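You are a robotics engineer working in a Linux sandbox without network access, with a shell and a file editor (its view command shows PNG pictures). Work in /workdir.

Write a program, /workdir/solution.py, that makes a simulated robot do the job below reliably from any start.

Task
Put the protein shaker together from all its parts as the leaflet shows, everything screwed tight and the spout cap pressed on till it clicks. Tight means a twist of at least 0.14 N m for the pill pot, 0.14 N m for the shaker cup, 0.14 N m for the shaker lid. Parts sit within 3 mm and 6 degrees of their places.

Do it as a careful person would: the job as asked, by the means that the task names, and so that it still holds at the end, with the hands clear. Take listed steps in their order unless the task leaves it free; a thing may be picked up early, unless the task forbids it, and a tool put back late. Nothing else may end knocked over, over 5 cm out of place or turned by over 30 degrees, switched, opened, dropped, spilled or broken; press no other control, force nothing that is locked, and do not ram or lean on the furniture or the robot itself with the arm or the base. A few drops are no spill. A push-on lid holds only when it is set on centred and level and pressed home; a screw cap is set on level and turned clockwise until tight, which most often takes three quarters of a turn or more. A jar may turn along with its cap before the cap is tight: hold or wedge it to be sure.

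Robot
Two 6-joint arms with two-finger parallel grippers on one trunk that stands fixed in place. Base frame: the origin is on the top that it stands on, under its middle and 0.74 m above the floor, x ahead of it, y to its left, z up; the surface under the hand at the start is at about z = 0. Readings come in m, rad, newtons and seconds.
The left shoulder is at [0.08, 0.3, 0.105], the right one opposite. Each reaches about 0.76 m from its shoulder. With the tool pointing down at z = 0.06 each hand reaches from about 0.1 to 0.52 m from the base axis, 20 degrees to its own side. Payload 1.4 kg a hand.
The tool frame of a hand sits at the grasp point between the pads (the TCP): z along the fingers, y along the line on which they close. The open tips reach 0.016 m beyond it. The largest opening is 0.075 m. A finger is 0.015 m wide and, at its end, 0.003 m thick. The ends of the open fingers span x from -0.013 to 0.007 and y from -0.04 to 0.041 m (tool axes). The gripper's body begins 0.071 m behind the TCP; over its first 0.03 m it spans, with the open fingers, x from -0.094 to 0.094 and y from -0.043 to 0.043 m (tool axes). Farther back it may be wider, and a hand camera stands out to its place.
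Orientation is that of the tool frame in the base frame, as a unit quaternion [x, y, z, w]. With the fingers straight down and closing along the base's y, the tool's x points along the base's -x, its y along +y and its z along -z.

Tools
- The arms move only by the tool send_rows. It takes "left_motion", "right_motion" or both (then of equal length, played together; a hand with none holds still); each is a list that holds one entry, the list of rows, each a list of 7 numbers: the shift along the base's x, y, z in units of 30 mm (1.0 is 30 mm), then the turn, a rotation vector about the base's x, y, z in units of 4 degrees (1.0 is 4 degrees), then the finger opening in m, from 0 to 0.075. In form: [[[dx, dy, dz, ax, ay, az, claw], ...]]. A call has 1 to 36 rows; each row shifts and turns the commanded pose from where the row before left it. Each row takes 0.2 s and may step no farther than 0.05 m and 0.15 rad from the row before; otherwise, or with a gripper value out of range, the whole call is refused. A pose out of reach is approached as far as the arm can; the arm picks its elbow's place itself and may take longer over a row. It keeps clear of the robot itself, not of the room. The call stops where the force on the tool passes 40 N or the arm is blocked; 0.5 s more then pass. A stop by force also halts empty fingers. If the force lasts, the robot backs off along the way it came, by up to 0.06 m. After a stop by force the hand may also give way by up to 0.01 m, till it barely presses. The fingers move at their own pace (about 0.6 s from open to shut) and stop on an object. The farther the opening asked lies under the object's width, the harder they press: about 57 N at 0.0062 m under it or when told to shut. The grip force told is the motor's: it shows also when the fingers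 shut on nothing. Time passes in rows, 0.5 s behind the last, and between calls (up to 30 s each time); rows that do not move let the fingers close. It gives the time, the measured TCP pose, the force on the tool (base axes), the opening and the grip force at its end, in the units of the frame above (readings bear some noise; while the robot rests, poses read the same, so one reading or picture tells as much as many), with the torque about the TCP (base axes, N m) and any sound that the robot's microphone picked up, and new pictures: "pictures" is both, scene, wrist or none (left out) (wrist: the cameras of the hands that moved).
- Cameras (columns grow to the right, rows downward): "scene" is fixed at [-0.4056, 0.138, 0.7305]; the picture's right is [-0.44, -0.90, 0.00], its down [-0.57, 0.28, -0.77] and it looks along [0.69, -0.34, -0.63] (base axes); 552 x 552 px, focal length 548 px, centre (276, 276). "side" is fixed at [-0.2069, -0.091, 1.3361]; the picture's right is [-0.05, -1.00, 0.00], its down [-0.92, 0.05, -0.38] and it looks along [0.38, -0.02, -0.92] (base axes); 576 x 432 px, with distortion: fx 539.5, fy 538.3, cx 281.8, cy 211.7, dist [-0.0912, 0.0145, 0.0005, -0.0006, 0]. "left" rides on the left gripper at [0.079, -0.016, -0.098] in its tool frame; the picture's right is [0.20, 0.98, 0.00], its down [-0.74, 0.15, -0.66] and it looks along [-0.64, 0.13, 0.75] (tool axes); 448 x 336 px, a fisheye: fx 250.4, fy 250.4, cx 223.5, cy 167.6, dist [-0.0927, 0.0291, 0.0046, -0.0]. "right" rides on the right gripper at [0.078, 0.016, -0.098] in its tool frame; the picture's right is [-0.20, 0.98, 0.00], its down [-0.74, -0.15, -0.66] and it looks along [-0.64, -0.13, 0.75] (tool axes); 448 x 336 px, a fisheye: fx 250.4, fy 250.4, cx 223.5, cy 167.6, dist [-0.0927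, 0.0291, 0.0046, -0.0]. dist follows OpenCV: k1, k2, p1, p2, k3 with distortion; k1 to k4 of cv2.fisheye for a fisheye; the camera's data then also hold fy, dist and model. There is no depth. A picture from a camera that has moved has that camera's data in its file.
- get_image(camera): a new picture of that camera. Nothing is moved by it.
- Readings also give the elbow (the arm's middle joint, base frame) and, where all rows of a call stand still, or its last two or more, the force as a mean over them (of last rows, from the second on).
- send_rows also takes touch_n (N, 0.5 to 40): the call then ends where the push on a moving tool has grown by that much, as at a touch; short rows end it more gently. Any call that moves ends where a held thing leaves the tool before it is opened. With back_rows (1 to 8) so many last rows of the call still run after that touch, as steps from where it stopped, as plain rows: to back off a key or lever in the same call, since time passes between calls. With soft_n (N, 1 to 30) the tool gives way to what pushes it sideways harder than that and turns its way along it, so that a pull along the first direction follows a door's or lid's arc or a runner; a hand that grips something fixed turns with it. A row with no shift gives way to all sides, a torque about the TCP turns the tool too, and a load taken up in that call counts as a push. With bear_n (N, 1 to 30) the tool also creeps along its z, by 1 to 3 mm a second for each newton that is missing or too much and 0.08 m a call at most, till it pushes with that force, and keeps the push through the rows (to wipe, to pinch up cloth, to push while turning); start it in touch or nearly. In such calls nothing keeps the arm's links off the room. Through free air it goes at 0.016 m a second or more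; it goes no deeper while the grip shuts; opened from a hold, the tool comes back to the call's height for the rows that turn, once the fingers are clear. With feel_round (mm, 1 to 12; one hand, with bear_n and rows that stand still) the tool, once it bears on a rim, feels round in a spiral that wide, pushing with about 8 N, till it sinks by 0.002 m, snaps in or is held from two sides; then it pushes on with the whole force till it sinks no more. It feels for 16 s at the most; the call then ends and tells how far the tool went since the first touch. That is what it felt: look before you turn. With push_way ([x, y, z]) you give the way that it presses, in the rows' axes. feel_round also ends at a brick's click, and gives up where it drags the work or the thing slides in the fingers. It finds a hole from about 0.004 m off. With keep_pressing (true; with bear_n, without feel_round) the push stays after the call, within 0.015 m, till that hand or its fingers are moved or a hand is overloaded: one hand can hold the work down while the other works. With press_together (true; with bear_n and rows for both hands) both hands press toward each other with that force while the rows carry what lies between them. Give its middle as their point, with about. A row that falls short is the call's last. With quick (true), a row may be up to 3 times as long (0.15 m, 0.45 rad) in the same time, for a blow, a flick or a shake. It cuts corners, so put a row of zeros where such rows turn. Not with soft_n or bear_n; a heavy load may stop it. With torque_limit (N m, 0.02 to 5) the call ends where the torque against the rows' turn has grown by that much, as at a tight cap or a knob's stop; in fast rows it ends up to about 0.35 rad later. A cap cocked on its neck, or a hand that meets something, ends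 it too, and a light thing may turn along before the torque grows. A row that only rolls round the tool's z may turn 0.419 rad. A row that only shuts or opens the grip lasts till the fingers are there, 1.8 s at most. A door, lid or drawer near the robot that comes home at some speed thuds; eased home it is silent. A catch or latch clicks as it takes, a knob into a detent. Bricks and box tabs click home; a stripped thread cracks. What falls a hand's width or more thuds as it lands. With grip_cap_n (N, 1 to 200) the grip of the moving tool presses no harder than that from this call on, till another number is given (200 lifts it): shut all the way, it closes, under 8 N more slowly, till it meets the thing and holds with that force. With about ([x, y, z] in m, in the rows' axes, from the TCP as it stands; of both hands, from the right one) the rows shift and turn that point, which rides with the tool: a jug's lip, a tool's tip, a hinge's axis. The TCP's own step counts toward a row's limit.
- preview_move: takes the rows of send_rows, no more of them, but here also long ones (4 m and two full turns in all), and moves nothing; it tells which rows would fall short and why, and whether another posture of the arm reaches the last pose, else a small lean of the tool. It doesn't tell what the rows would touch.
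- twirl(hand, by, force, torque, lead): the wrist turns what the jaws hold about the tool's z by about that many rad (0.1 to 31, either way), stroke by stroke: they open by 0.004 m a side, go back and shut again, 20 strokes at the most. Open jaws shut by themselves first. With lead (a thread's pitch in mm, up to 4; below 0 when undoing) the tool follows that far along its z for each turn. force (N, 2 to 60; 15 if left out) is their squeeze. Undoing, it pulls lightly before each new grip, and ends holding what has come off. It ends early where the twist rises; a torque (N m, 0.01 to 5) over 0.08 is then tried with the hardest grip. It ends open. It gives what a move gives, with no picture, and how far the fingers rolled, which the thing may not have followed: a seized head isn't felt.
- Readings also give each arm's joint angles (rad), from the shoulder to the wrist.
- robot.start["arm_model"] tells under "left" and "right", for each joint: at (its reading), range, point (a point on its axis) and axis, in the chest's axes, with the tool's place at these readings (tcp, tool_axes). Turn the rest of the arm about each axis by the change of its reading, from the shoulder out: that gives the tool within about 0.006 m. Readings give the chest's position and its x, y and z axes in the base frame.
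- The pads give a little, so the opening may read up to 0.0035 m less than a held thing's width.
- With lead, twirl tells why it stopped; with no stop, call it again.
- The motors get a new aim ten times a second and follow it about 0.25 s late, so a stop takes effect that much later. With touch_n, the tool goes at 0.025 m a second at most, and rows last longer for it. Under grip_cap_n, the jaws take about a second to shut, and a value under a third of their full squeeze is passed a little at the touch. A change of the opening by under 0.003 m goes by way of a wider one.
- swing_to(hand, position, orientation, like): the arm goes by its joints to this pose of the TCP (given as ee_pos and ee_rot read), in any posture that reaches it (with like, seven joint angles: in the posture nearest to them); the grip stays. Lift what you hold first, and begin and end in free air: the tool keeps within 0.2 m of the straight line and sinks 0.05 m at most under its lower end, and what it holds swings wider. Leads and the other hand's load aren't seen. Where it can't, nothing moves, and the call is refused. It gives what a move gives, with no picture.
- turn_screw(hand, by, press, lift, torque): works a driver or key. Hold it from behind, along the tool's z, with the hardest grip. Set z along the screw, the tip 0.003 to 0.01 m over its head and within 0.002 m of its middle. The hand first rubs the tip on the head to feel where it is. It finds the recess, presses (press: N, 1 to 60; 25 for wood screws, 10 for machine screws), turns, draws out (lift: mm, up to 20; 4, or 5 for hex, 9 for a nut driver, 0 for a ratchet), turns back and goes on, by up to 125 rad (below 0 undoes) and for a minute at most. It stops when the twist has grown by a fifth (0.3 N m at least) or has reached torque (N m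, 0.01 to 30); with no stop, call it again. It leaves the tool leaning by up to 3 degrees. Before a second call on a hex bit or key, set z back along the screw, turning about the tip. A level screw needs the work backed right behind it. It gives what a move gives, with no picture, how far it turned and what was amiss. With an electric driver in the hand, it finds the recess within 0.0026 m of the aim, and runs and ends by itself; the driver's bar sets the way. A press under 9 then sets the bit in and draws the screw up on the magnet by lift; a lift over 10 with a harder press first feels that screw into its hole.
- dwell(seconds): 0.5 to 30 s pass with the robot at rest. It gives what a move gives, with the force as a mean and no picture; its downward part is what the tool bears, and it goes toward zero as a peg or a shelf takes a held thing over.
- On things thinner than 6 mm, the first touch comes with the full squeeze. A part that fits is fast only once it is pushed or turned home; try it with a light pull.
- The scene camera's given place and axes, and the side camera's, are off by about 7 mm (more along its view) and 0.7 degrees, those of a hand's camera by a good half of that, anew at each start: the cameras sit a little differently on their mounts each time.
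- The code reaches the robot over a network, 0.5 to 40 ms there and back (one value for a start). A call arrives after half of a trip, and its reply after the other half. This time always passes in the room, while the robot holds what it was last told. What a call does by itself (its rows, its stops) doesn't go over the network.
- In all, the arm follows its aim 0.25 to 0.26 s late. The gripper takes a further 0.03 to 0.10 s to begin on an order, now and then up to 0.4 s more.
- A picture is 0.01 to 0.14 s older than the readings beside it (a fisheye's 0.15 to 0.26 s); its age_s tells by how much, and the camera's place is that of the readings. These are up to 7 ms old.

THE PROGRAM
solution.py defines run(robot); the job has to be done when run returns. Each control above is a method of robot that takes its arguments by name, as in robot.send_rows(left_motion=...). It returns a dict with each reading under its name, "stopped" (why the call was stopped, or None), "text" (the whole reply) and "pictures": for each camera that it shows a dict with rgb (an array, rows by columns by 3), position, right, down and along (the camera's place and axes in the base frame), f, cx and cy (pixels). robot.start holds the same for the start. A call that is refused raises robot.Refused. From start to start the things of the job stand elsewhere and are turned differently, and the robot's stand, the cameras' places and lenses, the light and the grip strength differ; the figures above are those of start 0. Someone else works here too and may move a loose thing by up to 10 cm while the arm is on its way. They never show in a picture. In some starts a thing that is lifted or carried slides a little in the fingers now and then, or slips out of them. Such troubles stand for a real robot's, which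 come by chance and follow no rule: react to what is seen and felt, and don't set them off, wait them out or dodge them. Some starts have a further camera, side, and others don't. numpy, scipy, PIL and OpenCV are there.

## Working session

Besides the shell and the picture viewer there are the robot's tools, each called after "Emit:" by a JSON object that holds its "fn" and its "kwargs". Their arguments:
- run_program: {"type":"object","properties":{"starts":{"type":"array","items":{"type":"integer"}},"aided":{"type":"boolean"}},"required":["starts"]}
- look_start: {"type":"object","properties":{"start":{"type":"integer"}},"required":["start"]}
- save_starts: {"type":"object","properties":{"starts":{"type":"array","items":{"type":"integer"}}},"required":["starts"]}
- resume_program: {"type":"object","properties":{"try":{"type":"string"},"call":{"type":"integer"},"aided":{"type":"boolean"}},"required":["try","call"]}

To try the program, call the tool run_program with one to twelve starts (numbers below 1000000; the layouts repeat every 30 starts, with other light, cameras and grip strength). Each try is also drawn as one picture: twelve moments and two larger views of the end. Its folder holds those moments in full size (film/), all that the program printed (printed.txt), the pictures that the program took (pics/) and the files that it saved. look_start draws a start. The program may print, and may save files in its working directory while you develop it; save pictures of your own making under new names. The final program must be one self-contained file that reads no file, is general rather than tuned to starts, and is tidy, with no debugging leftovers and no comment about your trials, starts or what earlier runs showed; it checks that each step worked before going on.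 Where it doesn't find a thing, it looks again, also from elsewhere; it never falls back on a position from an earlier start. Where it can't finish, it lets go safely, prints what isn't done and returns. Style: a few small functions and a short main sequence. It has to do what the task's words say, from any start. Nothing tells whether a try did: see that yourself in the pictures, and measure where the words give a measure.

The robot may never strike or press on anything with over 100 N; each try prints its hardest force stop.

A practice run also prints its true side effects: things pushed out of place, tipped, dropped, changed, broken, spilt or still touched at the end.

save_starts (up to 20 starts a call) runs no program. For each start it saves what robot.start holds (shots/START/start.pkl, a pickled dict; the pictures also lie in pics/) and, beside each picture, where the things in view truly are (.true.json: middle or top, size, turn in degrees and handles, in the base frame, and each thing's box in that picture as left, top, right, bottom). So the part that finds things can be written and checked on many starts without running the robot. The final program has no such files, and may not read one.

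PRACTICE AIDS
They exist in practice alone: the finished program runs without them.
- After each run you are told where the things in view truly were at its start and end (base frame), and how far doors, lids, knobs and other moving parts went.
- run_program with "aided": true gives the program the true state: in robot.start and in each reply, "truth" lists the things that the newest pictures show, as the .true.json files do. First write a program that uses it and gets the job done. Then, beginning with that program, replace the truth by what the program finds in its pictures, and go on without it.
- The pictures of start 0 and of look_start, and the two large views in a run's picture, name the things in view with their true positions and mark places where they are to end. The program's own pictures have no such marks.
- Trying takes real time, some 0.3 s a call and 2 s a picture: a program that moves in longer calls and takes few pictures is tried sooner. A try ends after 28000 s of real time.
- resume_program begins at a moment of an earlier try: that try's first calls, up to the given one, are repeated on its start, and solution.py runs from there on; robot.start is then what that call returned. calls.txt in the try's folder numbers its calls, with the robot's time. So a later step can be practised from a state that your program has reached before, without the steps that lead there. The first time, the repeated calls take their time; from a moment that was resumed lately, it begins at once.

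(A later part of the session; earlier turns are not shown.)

Emit:
{"fn": "run_program", "kwargs": {"starts": [9,17,21,0], "aided": true}}

```text
start 9: the program ran to its end; ended at 156 s after 73 calls; force stops 0; side effects: none; picture: runs/014_start9/film.png
truly, at the start (base frame, m): powder pot middle [0.268, 0.112, 0.025], turned -103.0 degrees; powder scoop middle [0.545, 0.167, 0.022], turned -17.0 degrees; pill divider middle [0.48, -0.154, 0.012], turned -50.0 degrees; carry loop middle [0.435, -0.001, 0.004], turned -98.0 degrees; mixing grid middle [0.332, -0.217, 0.01], turned 4.0 degrees; pill pot middle [0.379, 0.106, 0.019], turned -136.0 degrees; shaker cup middle [0.549, 0.009, 0.081], turned -78.0 degrees; shaker lid middle [0.241, 0.022, 0.016], turned -15.0 degrees; spout cap middle [0.4, -0.109, 0.01], turned -163.0 degrees; leaflet middle [0.353, 0.336, 0.133], turned -2.0 degrees
truly, at the end (base frame, m): powder pot middle [0.268, 0.112, 0.025], turned -103.0 degrees; powder scoop middle [0.545, 0.167, 0.022], turned -17.0 degrees; pill divider middle [0.48, -0.154, 0.012], turned -50.0 degrees; carry loop middle [0.435, -0.001, 0.004], turned -98.0 degrees; mixing grid middle [0.332, -0.217, 0.01], turned 4.0 degrees; pill pot middle [0.379, 0.106, 0.019], turned -136.0 degrees; shaker cup middle [0.549, 0.009, 0.081], turned -78.0 degrees; shaker lid middle [0.241, 0.022, 0.016], turned -15.0 degrees; spout cap middle [0.4, -0.109, 0.01], turned -163.0 degrees; leaflet middle [0.353, 0.336, 0.133], turned -2.0 degrees
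left off [-1.9 -0.1 -0.9 -1.4 -2.7  0.1  0.7]
right off [-1.9  0.4 -0.5  0.9 -1.1  4.9  2.4]
err [[6.6, 1.6], [10.0, -2.1], [8.0, -0.3], [-1.1, -5.1], [33.6, -15.0], [4.9, -3.3], [-0.8, -1.7], [4.3, 0.8], [1.8, -2.8]]
   #49 TEXT right hand out of reach, approached as far as the arm can: row 18 (row 18: the arm would meet the other arm; short by 0.009 m and 0.017 rad)
shaker the right arm stopped: out of reach
   #50 TEXT right hand out of reach, approached as far as the arm can: row 1 (row 1: the arm would meet the other arm; short by 0.014 m and 0.035 rad)
shaker the right arm stopped: out of reach
calls 74 cpu 6

start 17: the program ran to its end; ended at 0 s after 0 calls; force stops 0; side effects: none; picture: runs/014_start17/film.png
truly, at the start (base frame, m): powder pot middle [0.256, 0.309, 0.025], turned 6.0 degrees; powder scoop middle [0.206, 0.152, 0.022], turned 54.0 degrees; pill divider middle [0.467, 0.242, 0.012], turned 100.0 degrees; carry loop middle [0.148, 0.015, 0.004], turned 165.0 degrees; mixing grid middle [0.433, 0.314, 0.01], turned 85.0 degrees; pill pot middle [0.293, 0.515, 0.019], turned 97.0 degrees; shaker cup middle [0.391, 0.178, 0.081], turned 142.0 degrees; shaker lid middle [0.295, 0.13, 0.016], turned -35.0 degrees; spout cap middle [0.345, 0.003, 0.01], turned 88.0 degrees; pink day pod middle [0.408, -0.295, 0.014], turned -87.0 degrees; blue day pod middle [0.408, -0.225, 0.014], turned -84.0 degrees; purple day pod middle [0.326, -0.295, 0.014], turned -92.0 degrees; orange day pod middle [0.49, -0.26, 0.014], turned -95.0 degrees; green day pod middle [0.326, -0.225, 0.014], turned -93.0 degrees; yellow day pod middle [0.244, -0.295, 0.014], turned -88.0 degrees; red day pod middle [0.244, -0.225, 0.014],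 turned -86.0 degrees
truly, at the end (base frame, m): powder pot middle [0.256, 0.309, 0.025], turned 6.0 degrees; powder scoop middle [0.206, 0.152, 0.022], turned 54.0 degrees; pill divider middle [0.467, 0.242, 0.012], turned 100.0 degrees; carry loop middle [0.148, 0.015, 0.004], turned 165.0 degrees; mixing grid middle [0.433, 0.314, 0.01], turned 85.0 degrees; pill pot middle [0.293, 0.515, 0.019], turned 97.0 degrees; shaker cup middle [0.391, 0.178, 0.081], turned 142.0 degrees; shaker lid middle [0.295, 0.13, 0.016], turned -35.0 degrees; spout cap middle [0.345, 0.003, 0.01], turned 88.0 degrees; pink day pod middle [0.408, -0.295, 0.014], turned -87.0 degrees; blue day pod middle [0.408, -0.225, 0.014], turned -84.0 degrees; purple day pod middle [0.326, -0.295, 0.014], turned -92.0 degrees; orange day pod middle [0.49, -0.26, 0.014], turned -95.0 degrees; green day pod middle [0.326, -0.225, 0.014], turned -93.0 degrees; yellow day pod middle [0.244, -0.295, 0.014], turned -88.0 degrees; red day pod middle [0.244, -0.225, 0.014], turned -86.0 degrees
Traceback (most recent call last):
  File "solution.py", line 934, in run
    try: _run(Spy(robot))
         ~~~~^^^^^^^^^^^^
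  File "solution.py", line 893, in run
    bench = Bench(robot); survey(bench)
                          ~~~~~~^^^^^^^
  File "solution.py", line 872, in survey
    bench.surroundings = Surroundings()
                         ~~~~~~~~~~~~^^
  File "solution.py", line 862, in __init__
    t = TRUTH['leaflet']
        ~~~~~^^^^^^^^^^^
KeyError: 'leaflet'

calls 1 cpu 0

start 21: the program ran to its end; ended at 0 s after 0 calls; force stops 0; side effects: none; picture: runs/014_start21/film.png
truly, at the start (base frame, m): powder pot middle [0.287, -0.088, 0.025], turned -91.0 degrees; powder scoop middle [0.466, -0.277, 0.022], turned 61.0 degrees; pill divider middle [0.436, -0.041, 0.012], turned -66.0 degrees; carry loop middle [0.144, -0.422, 0.004], turned -17.0 degrees; mixing grid middle [0.096, -0.129, 0.01], turned 138.0 degrees; pill pot middle [0.429, -0.153, 0.019], turned 88.0 degrees; shaker cup middle [0.291, -0.505, 0.081], turned 47.0 degrees; shaker lid middle [0.289, -0.302, 0.016], turned 155.0 degrees; spout cap middle [0.38, -0.492, 0.01], turned 81.0 degrees; red day pod middle [0.244, -0.625, 0.014], turned -86.0 degrees; yellow day pod middle [0.244, -0.695, 0.014], turned -88.0 degrees; green day pod middle [0.326, -0.625, 0.014], turned -93.0 degrees; purple day pod middle [0.326, -0.695, 0.014], turned -92.0 degrees; blue day pod middle [0.408, -0.625, 0.014], turned -84.0 degrees; pink day pod middle [0.408, -0.695, 0.014], turned -87.0 degrees; orange day pod middle [0.49, -0.66, 0.014], turned -95.0 degrees
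truly, at the end (base frame, m): powder pot middle [0.287, -0.088, 0.025], turned -91.0 degrees; powder scoop middle [0.466, -0.277, 0.022], turned 61.0 degrees; pill divider middle [0.436, -0.041, 0.012], turned -66.0 degrees; carry loop middle [0.144, -0.422, 0.004], turned -17.0 degrees; mixing grid middle [0.096, -0.129, 0.01], turned 138.0 degrees; pill pot middle [0.429, -0.153, 0.019], turned 88.0 degrees; shaker cup middle [0.291, -0.505, 0.081], turned 47.0 degrees; shaker lid middle [0.289, -0.302, 0.016], turned 155.0 degrees; spout cap middle [0.38, -0.492, 0.01], turned 81.0 degrees; red day pod middle [0.244, -0.625, 0.014], turned -86.0 degrees; yellow day pod middle [0.244, -0.695, 0.014], turned -88.0 degrees; green day pod middle [0.326, -0.625, 0.014], turned -93.0 degrees; purple day pod middle [0.326, -0.695, 0.014], turned -92.0 degrees; blue day pod middle [0.408, -0.625, 0.014], turned -84.0 degrees; pink day pod middle [0.408, -0.695, 0.014], turned -87.0 degrees; orange day pod middle [0.49, -0.66, 0.014], turned -95.0 degrees
Traceback (most recent call last):
  File "solution.py", line 934, in run
    try: _run(Spy(robot))
         ~~~~^^^^^^^^^^^^
  File "solution.py", line 893, in run
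    bench = Bench(robot); survey(bench)
                          ~~~~~~^^^^^^^
  File "solution.py", line 872, in survey
    bench.surroundings = Surroundings()
                         ~~~~~~~~~~~~^^
  File "solution.py", line 862, in __init__
    t = TRUTH['leaflet']
        ~~~~~^^^^^^^^^^^
KeyError: 'leaflet'

calls 1 cpu 0

start 0: the program ran to its end; ended at 160 s after 80 calls; force stops 0; side effects: none; picture: runs/014_start0/film.png
truly, at the start (base frame, m): powder pot middle [0.306, -0.023, 0.025], turned 176.0 degrees; powder scoop middle [0.09, 0.122, 0.022], turned 77.0 degrees; pill divider middle [0.113, -0.162, 0.012], turned -63.0 degrees; carry loop middle [0.449, -0.112, 0.004], turned -62.0 degrees; mixing grid middle [0.276, -0.129, 0.01], turned -45.0 degrees; pill pot middle [0.14, -0.072, 0.019], turned -137.0 degrees; shaker cup middle [0.544, -0.204, 0.081], turned 151.0 degrees; shaker lid middle [0.363, -0.274, 0.016], turned -121.0 degrees; spout cap middle [0.225, -0.217, 0.01], turned 156.0 degrees; red day pod middle [0.508, -0.446, 0.014], turned -41.0 degrees; green day pod middle [0.566, -0.388, 0.014], turned -48.0 degrees; blue day pod middle [0.624, -0.33, 0.014], turned -39.0 degrees; leaflet middle [0.475, 0.112, 0.133], turned -48.0 degrees; yellow day pod middle [0.558, -0.496, 0.014], turned -43.0 degrees; purple day pod middle [0.616, -0.438, 0.014], turned -47.0 degrees; pink day pod middle [0.674, -0.38, 0.014], turned -42.0 degrees
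truly, at the end (base frame, m): powder pot middle [0.306, -0.023, 0.025], turned 176.0 degrees; powder scoop middle [0.09, 0.122, 0.022], turned 77.0 degrees; pill divider middle [0.113, -0.162, 0.012], turned -63.0 degrees; carry loop middle [0.449, -0.112, 0.004], turned -62.0 degrees; mixing grid middle [0.276, -0.129, 0.01], turned -45.0 degrees; pill pot middle [0.14, -0.072, 0.019], turned -137.0 degrees; shaker cup middle [0.544, -0.204, 0.081], turned 151.0 degrees; shaker lid middle [0.363, -0.274, 0.016], turned -121.0 degrees; spout cap middle [0.225, -0.217, 0.01], turned 156.0 degrees; red day pod middle [0.508, -0.446, 0.014], turned -41.0 degrees; leaflet middle [0.475, 0.112, 0.133], turned -48.0 degrees; green day pod middle [0.566, -0.388, 0.014], turned -48.0 degrees; yellow day pod middle [0.558, -0.496, 0.014], turned -43.0 degrees; purple day pod middle [0.616, -0.438, 0.014], turned -47.0 degrees; blue day pod middle [0.624, -0.33, 0.014], turned -39.0 degrees
left off [-0.9  0.6 -0.  -0.4 -2.1  0.9  0.7]
right off [-1.3 -0.   0.5  3.   1.4 -2.5  0.8]
err [[-5.7, -6.7], [-2.0, 0.3], [-8.3, -3.7], [-12.0, -3.6], [-13.6, -15.9], [-9.6, -11.6], [-9.8, -7.0], [-12.7, -9.9], [-12.5, -6.1]]
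calls 81 cpu 6
```

```bash
cd /workdir && ls && wc -l src/*
```

```text
__pycache__
build.sh
cal.pkl
cal.py
cal2.py
dims.py
ed.py
fake.py
fingers.py
off.pkl
old
ov.py
pics
replay.py
room.py
runs
shots
solution.py
src
start0
stiff.py
t.py
tools.py
v
  167 src/1_geometry.py
   50 src/2_parts.py
  127 src/3_vision.py
  111 src/5_arm.py
  158 src/6_bench.py
  245 src/7_task.py
   33 src/aided.py
   34 src/dev.py
   64 src/x.py
   12 src/y.py
 1001 total
```

```bash
cd /workdir && cat src/1_geometry.py src/2_parts.py src/3_vision.py
```

```text
"""Puts a protein shaker together with two arms. Lengths are in m and poses are 4 x 4 matrices."""
from collections import namedtuple

import cv2
import numpy as np
from numpy.linalg import inv, norm
from scipy.sparse.csgraph import dijkstra
from scipy.spatial.distance import cdist
from scipy.spatial.transform import Rotation

X, Y, Z = range(3)
MM, DEG = 0.001, np.pi / 180


class Trouble(Exception):
    """A step did not go as it should."""


# ---------------------------------------------------------------- geometry

def turn(axis, angle):
    T = np.zeros(np.shape(angle) + (4, 4)) + np.eye(4)
    i, j = (axis + 1) % 3, (axis + 2) % 3
    T[..., i, i] = T[..., j, j] = np.cos(angle)
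    T[..., j, i], T[..., i, j] = np.sin(angle), -np.sin(angle)
    return T


def shift(x=0.0, y=0.0, z=0.0):
    T = np.zeros(np.broadcast(x, y, z).shape + (4, 4)) + np.eye(4)
    T[..., X, 3], T[..., Y, 3], T[..., Z, 3] = x, y, z
    return T


def frame(position, axes):
    T = shift(*position)
    T[:3, :3] = axes
    return T


def nudge(twist, pivot):
    """The motion that turns about a pivot by twist[3:] and shifts by twist[:3]."""
    return frame(pivot + twist[:3], Rotation.from_rotvec(twist[3:]).as_matrix()) @ shift(*-pivot)


def difference(A, B):
    """The shift and the rotation vector that lead from pose A to pose B."""
    return np.r_[B[:3, 3] - A[:3, 3], Rotation.from_matrix(B[:3, :3] @ A[:3, :3].T).as_rotvec()]


def apply(T, points):
    return points @ np.swapaxes(T[..., :3, :3], -1, -2) + (T[..., None, :3, 3] if T.ndim > 2 else T[:3, 3])


def heading(T):
    """Where the x axis of a pose points, seen from above."""
    return np.arctan2(-T[..., X, Y], T[..., Y, Y])


def upright(T):
    return shift(*T[:3, 3]) @ turn(Z, heading(T))


def grid(*axes):
    return np.stack(np.meshgrid(*axes, indexing='ij'), -1).reshape(-1, len(axes))


class Shape:
    """A solid of upright tubes (r in, r out, z0, z1, x) and boxes (pose, low corner, high corner)."""

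    def __init__(self, tubes=(), boxes=()):
        self.tubes, self.boxes = np.reshape(tubes, (-1, 5)), list(boxes)

    def hides(self, points, eye, gap):
        """Whether the solid, shrunk by the gap, lies between each point and the eye."""
        d = np.where(np.abs(eye - points) < 1e-9, 1e-9, eye - points)
        hit = np.zeros(len(points), bool)
        for r0, r1, z0, z1, x in self.tubes:
            ends = (np.array([[z0 + gap], [z1 - gap]]) - points[:, Z]) / d[:, Z]
            t0, t1 = np.maximum(ends.min(0), 0), np.minimum(ends.max(0), 1)
            a = points[:, :2] - [x, 0]
            nearest = np.clip(-(a * d[:, :2]).sum(1) / (d[:, :2]**2).sum(1), t0, t1)
            first, last, least = (norm(a + t[:, None] * d[:, :2], axis=1) for t in (t0, t1, nearest))
            hit |= (t0 < t1) & (least < r1 - gap) & (np.maximum(first, last) > r0 + gap * (r0 > 0))
        for T, low, high in self.boxes:
            ends = (np.array([[low + gap], [high - gap]]) - apply(inv(T), points)) / (d @ T[:3, :3] + 1e-12)
            hit |= np.maximum(ends.min(0).max(1), 0) < np.minimum(ends.max(0).min(1), 1)
        return hit

    def lines(self, eye, step):
        """Points and tangents along all rims, corners and outlines, as seen from the eye."""
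        found = []
        for r0, r1, z0, z1, x in self.tubes:
            for r, z in grid([r0, r1] if r0 else [r1], [z0, z1]):
                a = np.linspace(0, 2 * np.pi, int(2 * np.pi * r / step) + 4, endpoint=False)
                found.append((np.c_[x + r * np.cos(a), r * np.sin(a), z + 0 * a], np.c_[-np.sin(a), np.cos(a), 0 * a]))
            far = np.hypot(eye[X] - x, eye[Y])
            for side in (-1, 1) if far > r1 else ():
                a = np.arctan2(eye[Y], eye[X] - x) + side * np.arccos(r1 / far)
                found.append(line(*(np.array([x + r1 * np.cos(a), r1 * np.sin(a), z]) for z in (z0, z1)), step))
        for T, low, high in self.boxes:
            for axis, u, v in np.ndindex(3, 2, 2):
                ends = [np.where(np.roll([end, u, v], axis), high, low) for end in (0, 1)]
                found.append(line(*apply(T, np.array(ends)), step))
        return map(np.vstack, zip(*found))


def line(a, b, step):
    """Points and tangents along a straight edge."""
    n = int(norm(b - a) / step) + 1
    return a + np.outer((np.arange(n) + 0.5) / n, b - a), np.tile((b - a) / norm(b - a), (n, 1))


def solid(tubes, fins=()):
    """A shape from sizes in mm: tubes (r in, r out, z0, z1[, x]) and fins (degrees, r0, r1, half width, z0, z1)."""
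    return Shape([np.array((tube + (0,))[:5]) * MM for tube in tubes],
                 [(turn(Z, a * DEG), np.array([r0, -w, z0]) * MM, np.array([r1, w, z1]) * MM)
                  for a, r0, r1, w, z0, z1 in fins])


# ---------------------------------------------------------------- kinematics

AXES = (Z, Y, Y, Y, X, Z)
LINKS = shift(np.array([0.02, 0, -0.06, 0, 0, 0.044]), 0, np.array([0, 0.264, 0.245, 0.0738, 0, 0.1668]))
LOWEST = np.array([-2.5, -1.0, 0.3, -1.536, -1.536, -2.059])
HIGHEST = np.array([2.5, 2.059, 3.054, 1.536, 1.536, 2.059])
LEVERS = np.array([1, 1, 1, 0.6, 0.6, 0.5])
OPEN = 0.075

# The outline of a finger in the tool frame, y counted from its inner face.
FINGER = np.array([(7.3, 21.2, -44.9), (7.4, 7.4, -12), (7.2, 5.9, -3.2), (7.2, 2.8, 14.7), (7.3, 0.4, 17.3),
                   (-6.1, -0.3, 13.4), (-44.9, 1.9, -30)]) * MM

# Balls (x, y, z, radius) that cover a finger, the rest of the right hand, and the links by their joints' frames.
FINGER_BALLS = np.array([(1, 2, 9, 7), (-4, 3, -5, 11), (-22, 4, -24, 13), (-1, 10, -30, 12), (-44, 5, -47, 15),
                         (-8, 12, -55, 16), (-68, 5, -66, 13)]) * MM
HAND_BALLS = np.array([(x, y, -83, 14) for x in (-83, -5) for y in (-32, 0, 32)]
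                      + [(-44, 0, -105, 36), (-44, 0, -140, 34), (79, 16, -98, 20), (92, 18, -114, 20),
                         (45, 10, -122, 20), (5, 0, -125, 24)]) * MM
LINK_BALLS = {1: np.array([(0, 0, z, 42) for z in (80, 140, 200, 264)]) * MM,
              2: np.array([(-60, 0, z, 36) for z in (40, 92, 143, 194, 245)]) * MM,
              3: np.array([(0, 0, 74, 36), (-50, 0, 66, 40)]) * MM}


def chain(q, base):
    """The frames of the six joints and, last, of the tool."""
    frames, T = [], base
    for k, axis in enumerate(AXES):
        frames.append(T @ turn(axis, q[..., k]))
        T = frames[-1] @ LINKS[k]
    return frames + [T]


def angles(T, base):
    """The joint angles that put the tool at a pose; NaN where it is too far."""
    wrist = inv(base) @ T @ inv(LINKS[5])
    yaw = np.arctan2(wrist[..., Y, 3], wrist[..., X, 3])
    M = inv(LINKS[0]) @ turn(Z, -yaw) @ wrist
    pitch = (np.arctan2(M[..., X, Z], M[..., Z, Z]) + 1) % (2 * np.pi) - 1
    r, z = M[..., X, 3] - LINKS[3, Z, 3] * np.sin(pitch), M[..., Z, 3] - LINKS[3, Z, 3] * np.cos(pitch)
    upper, fore, crank = LINKS[1, Z, 3], norm(LINKS[2, :3, 3]), np.arctan2(-LINKS[2, X, 3], LINKS[2, Z, 3])
    cos = (r**2 + z**2 - upper**2 - fore**2) / (2 * upper * fore)
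    bend = np.arccos(np.where(np.abs(cos) < 1, cos, np.nan))
    lift = np.arctan2(r, z) - np.arctan2(fore * np.sin(bend), upper + fore * cos)
    return np.stack([yaw, lift, bend + crank, pitch - lift - bend - crank,
                     -np.arcsin(M[..., Y, Z]), np.arctan2(M[..., Y, X], M[..., Y, Y])], -1)


# ---------------------------------------------------------------- the parts, in the leaflet's order

ROUND = np.arange(-180, 180, 15)


class Part:
    """A part standing upright. Sizes are given in mm and angles in degrees.

    seat: height of its foot in the finished shaker. grip: x, height and width of where it is held.
    sides: the headings that the hand may have against it. tilts: how far the hand may lean."""

    def __init__(self, name, shape, seat, grip, sides=ROUND, tilts=(0, 15, 30)):
        self.name, self.shape, self.seat, self.tilts = name, shape, seat * MM, np.array(tilts) * DEG
        (self.grip_x, self.grip_z, self.width), self.sides = np.array(grip) * MM, np.array(sides) * DEG
        self.radius = max([shape.tubes[0, 1]] + [high[X] for _, _, high in shape.boxes])
        self.round = not shape.boxes and not shape.tubes[:, 4].any()
        self.height = max([shape.tubes[:, 3].max()] + [high[Z] for _, _, high in shape.boxes])


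POWDER_POT = Part('powder pot', solid([(23.4, 29, 0, 39.8), (23.4, 24.55, 39.8, 49), (0, 23.4, 0, 3)]), 0, (0, 34, 58))
SCOOP = Part('scoop', solid([(15.6, 18, 0, 19.7), (0, 15.6, 0, 2)], [(0, 15.5, 18, 6, 19.7, 43)]), 4, (15.5, 50, 12),
             sides=(0, 180), tilts=(0, 15))
PILL_POT = Part('pill pot', solid([(23, 29, 0, 28), (23, 24.6, 28, 37.3), (0, 23, 0, 11.5)]), 40, (0, 22, 58),
                tilts=(0, 15))
DIVIDER = Part('divider', solid([(0, 5.9, 0, 24.4)], [(a, 5.9, 22.1, 1.1, 0, 13.4) for a in (0, 120, 240)]), 51.5,
               (0, 32.5, 12), tilts=(0, 15))
CUP = Part('cup', solid([(23.8, 29, 0, 143.9), (23.8, 24.9, 143.9, 162), (20.9, 23.8, 150.4, 153.4)]), 68,
           (0, 128, 58), tilts=(20, 30, 40))
LOOP = Part('carry loop', solid([(25.8, 29.5, 0, 7.3), (10.8, 14.6, 0, 7.3, 41.1)]), 212, (0, 19.5, 59),
            sides=(-30, -15, 0, 15, 30, 150, 165, 180, 195, 210), tilts=(22, 30, 40))
GRID = Part('mixing grid', solid([(19, 22, 0, 5), (0, 5.7, 0, 20)]), 221.4, (0, 25.5, 11.5), tilts=(25, 32, 40))
LID = Part('lid', solid([(8.7, 29, 0, 13.7), (8.7, 11, 13.7, 31)]), 220, (0, 35, 22), tilts=(28, 34, 40))
CAP = Part('spout cap', solid([(0, 15, 0, 20)]), 234, (0, 24, 30), tilts=(28, 34, 40))
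PARTS = [POWDER_POT, SCOOP, PILL_POT, DIVIDER, CUP, LOOP, GRID, LID, CAP]
SCREWED = (PILL_POT, CUP, LID)


def stack(parts):
    """The first parts put together, as one part that is held by the last of its vessels."""
    vessels = [part for part in parts if part in (POWDER_POT,) + SCREWED]
    shape = Shape(np.vstack([part.shape.tubes + [0, 0, part.seat, part.seat, 0] for part in vessels]))
    top = vessels[-1]
    return Part('shaker', shape, 0, np.array([0, top.seat + top.grip_z, top.width]) / MM, tilts=top.tilts / DEG)


def grasps(x, z, sides, tilt):
    """Poses of the tool on an upright thing, with the lowest bit of the pads on its middle."""
    return shift(x) @ turn(Z, sides) @ shift(0.002 - 0.012 * np.sin(tilt), 0, z) @ turn(Y, np.pi - tilt)


# ---------------------------------------------------------------- fitting shapes to pictures

Sighting = namedtuple('Sighting', 'pose score height doubt')


def camera_pose(picture):
    u, _, vt = np.linalg.svd(np.array([picture['right'], picture['down'], picture['along']]).T)
    return frame(picture['position'], u @ vt)


class View:
    """One picture with its lens and its camera's pose."""

    def __init__(self, picture, pose=None):
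        self.pose = camera_pose(picture) if pose is None else pose
        self.f = np.array([picture['f'], picture.get('fy', picture['f'])])
        self.centre = np.array([picture['cx'], picture['cy']], float)
        self.k, self.fisheye = np.array(picture.get('dist', np.zeros(5))), picture.get('model') == 'fisheye'
        self.image = cv2.GaussianBlur(picture['rgb'].astype(np.float32), (0, 0), 0.6)
        self.gx, self.gy = (cv2.Sobel(self.image, cv2.CV_32F, 1 - k, k, scale=1 / 8) for k in (0, 1))
        self.noise = float(np.median(norm(self.gx, axis=2))) + 0.3
        self.free = np.pad(np.ones(np.subtract(self.image.shape[:2], 4), np.float32), 2)

    @property
    def eye(self):
        return self.pose[:3, 3]

    def project(self, points):
        v, k = (points - self.eye) @ self.pose[:3, :3], self.k
        r = np.hypot(v[..., X], v[..., Y]) + 1e-12
        t = np.arctan2(r, v[..., Z]) if self.fisheye else r / np.maximum(v[..., Z], 1e-3)
        s = t**2 if self.fisheye else np.minimum(t**2, 1)
        bent = t * (1 + s * (k[0] + s * (k[1] + s * k[2] * self.fisheye)))
        return v[..., :2] * (bent / r)[..., None] * self.f + self.centre

    def at(self, image, uv):
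        where = np.asarray(uv, np.float32).reshape(len(uv), -1, 2)
        return cv2.remap(image, where, None, cv2.INTER_LINEAR).reshape(uv.shape[:-1] + image.shape[2:])

    def normals(self, points, tangents):
        t = self.project(points + 1e-4 * tangents) - self.project(points)
        return t[..., ::-1] * [-1, 1] / (norm(t, axis=-1, keepdims=True) + 1e-12)

    def edge(self, uv, n):
        """How strong the picture's edge is across the normals n."""
        gx, gy = self.at(self.gx, uv), self.at(self.gy, uv)
        across = norm(gx * n[..., :1] + gy * n[..., 1:], axis=-1)
        return np.maximum(across - norm(gy * n[..., :1] - gx * n[..., 1:], axis=-1), 0)

    def support(self, points, normals, shifts):
        """How well the picture's edges bear out an outline, for each of many shifts of it."""
        some = slice(None, None, len(points) // 70 + 1)
        e = self.edge(self.project(points[some] + shifts[:, None]), normals[some])
        return (e / (e + 6 * self.noise)).mean(1)

    def match(self, points, normals, reach):
        """Pixels along each normal to the best edge within reach, and that edge's weight."""
        s = np.arange(-reach - 0.5, reach + 0.6, 0.5)
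        e = self.edge(self.project(points)[:, None] + s[:, None] * normals[:, None], normals[:, None])
        inner = e[:, 1:-1]
        worth = ((inner >= e[:, :-2]) & (inner > e[:, 2:])) * inner**2 / (inner**2 + (4 * self.noise)**2)
        i, k = np.arange(len(e)), np.argmax(worth * np.exp(-(s[1:-1] / reach)**2), 1)
        a, b, c = e[i, k], e[i, k + 1], e[i, k + 2]
        return s[k + 1] + np.clip(0.25 * (a - c) / (a - 2 * b + c - 1e-9), -0.25, 0.25), worth[i, k]


def outline(view, shape, pose, others=()):
    """The edges of a shape that neither itself nor other shapes hide: points, and their normals in the picture."""
    eye = apply(inv(pose), view.eye)
    points, tangents = shape.lines(eye, 3 * norm(eye) / view.f[0])
    shown = ~shape.hides(points, eye, 0.3 * MM)
    points = apply(pose, points)
    for other, where in others:
        shown &= ~other.hides(apply(inv(where), points), apply(inv(where), view.eye), -0.3 * MM)
    shown &= view.at(view.free, view.project(points)) > 0.5
    return points[shown], view.normals(points[shown], tangents[shown] @ pose[:3, :3].T)


def refine(view, edges, pose, pivot, leeway):
    """Moves a pose till the edges that belong to it lie on the picture's.

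    Gives the pose, the share of the edges that were found, and the covariance of its twist about the pivot."""
    prior, moved = np.diag(np.array(leeway)**-2.0), np.zeros(6)
    for reach in (3, 3, 2, 2, 1.5, 1.5):
        points, normals = edges(pose)
        if len(points) < 12:
            return pose, 0.0, inv(prior)
        off, found = view.match(points, normals, reach)
        uv, middle = view.project(points), apply(pose, pivot)
        J = np.stack([((view.project(points + 1e-5 * e) - uv) * normals).sum(1) / 1e-5 for e in np.eye(3)], 1)
        J, step = np.c_[J, np.cross(points - middle, J)], np.zeros(6)
        for _ in range(3):
            weight = found / (1 + (3 * (off - J @ step) / reach)**2)
            doubt = inv(J.T @ (J * weight[:, None]) + prior)
            step = doubt @ (J.T @ (weight * off) - prior @ moved)
        pose, moved = nudge(step, middle) @ pose, moved + step
    return pose, weight.mean(), doubt


def fit(view, shape, pose, spread, others=(), lean=0.05):
    """Finds a shape within about spread of a pose."""
    points, normals = outline(view, shape, pose, others)
    if len(points) < 12:
        return Sighting(pose, 0.0, 0.0, None)
    ray = points.mean(0) - view.eye
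    axes = np.linalg.svd(ray[None])[2]
    across = np.linspace(-spread, spread, 2 * min(int(0.7 * spread * view.f[0] / norm(ray)) + 1, 18) + 1)
    shifts = grid(np.linspace(-spread, spread, 5), across, across) @ axes
    best = shifts[np.argmax(view.support(points, normals, shifts) * (1 - 0.05 * norm(shifts, axis=1) / spread))]
    height = apply(inv(pose), points)[:, Z].mean()
    pose, score, doubt = refine(view, lambda T: outline(view, shape, T, others), shift(*best) @ pose,
                                np.array([0, 0, height]), [spread] * 3 + [lean, lean, 0.3])
    return Sighting(pose, score, height, doubt[:5, :5])


def find_mount(picture, tool, opening):
    """The pose of a hand's camera in the tool frame, set right by where it sees its own fingers."""
    view = View(picture, inv(tool) @ camera_pose(picture))
    fingers = [(FINGER + [0, opening / 2, 0]) * [1, side, 1] for side in (-1, 1)]
    points, tangents = map(np.vstack, zip(*(line(a, b, MM) for f in fingers for a, b in zip(f, f[1:]))))
    shifts = grid(*[np.arange(-13, 14) * MM] * 3)
    start = shift(*shifts[np.argmax(view.support(points, view.normals(points, tangents), shifts))])
    pose, score, _ = refine(view, lambda T: (apply(T, points), view.normals(apply(T, points), tangents)), start,
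                            np.zeros(3), [0.004] * 3 + [0.003] * 3)
    return inv(pose) @ view.pose, score
```

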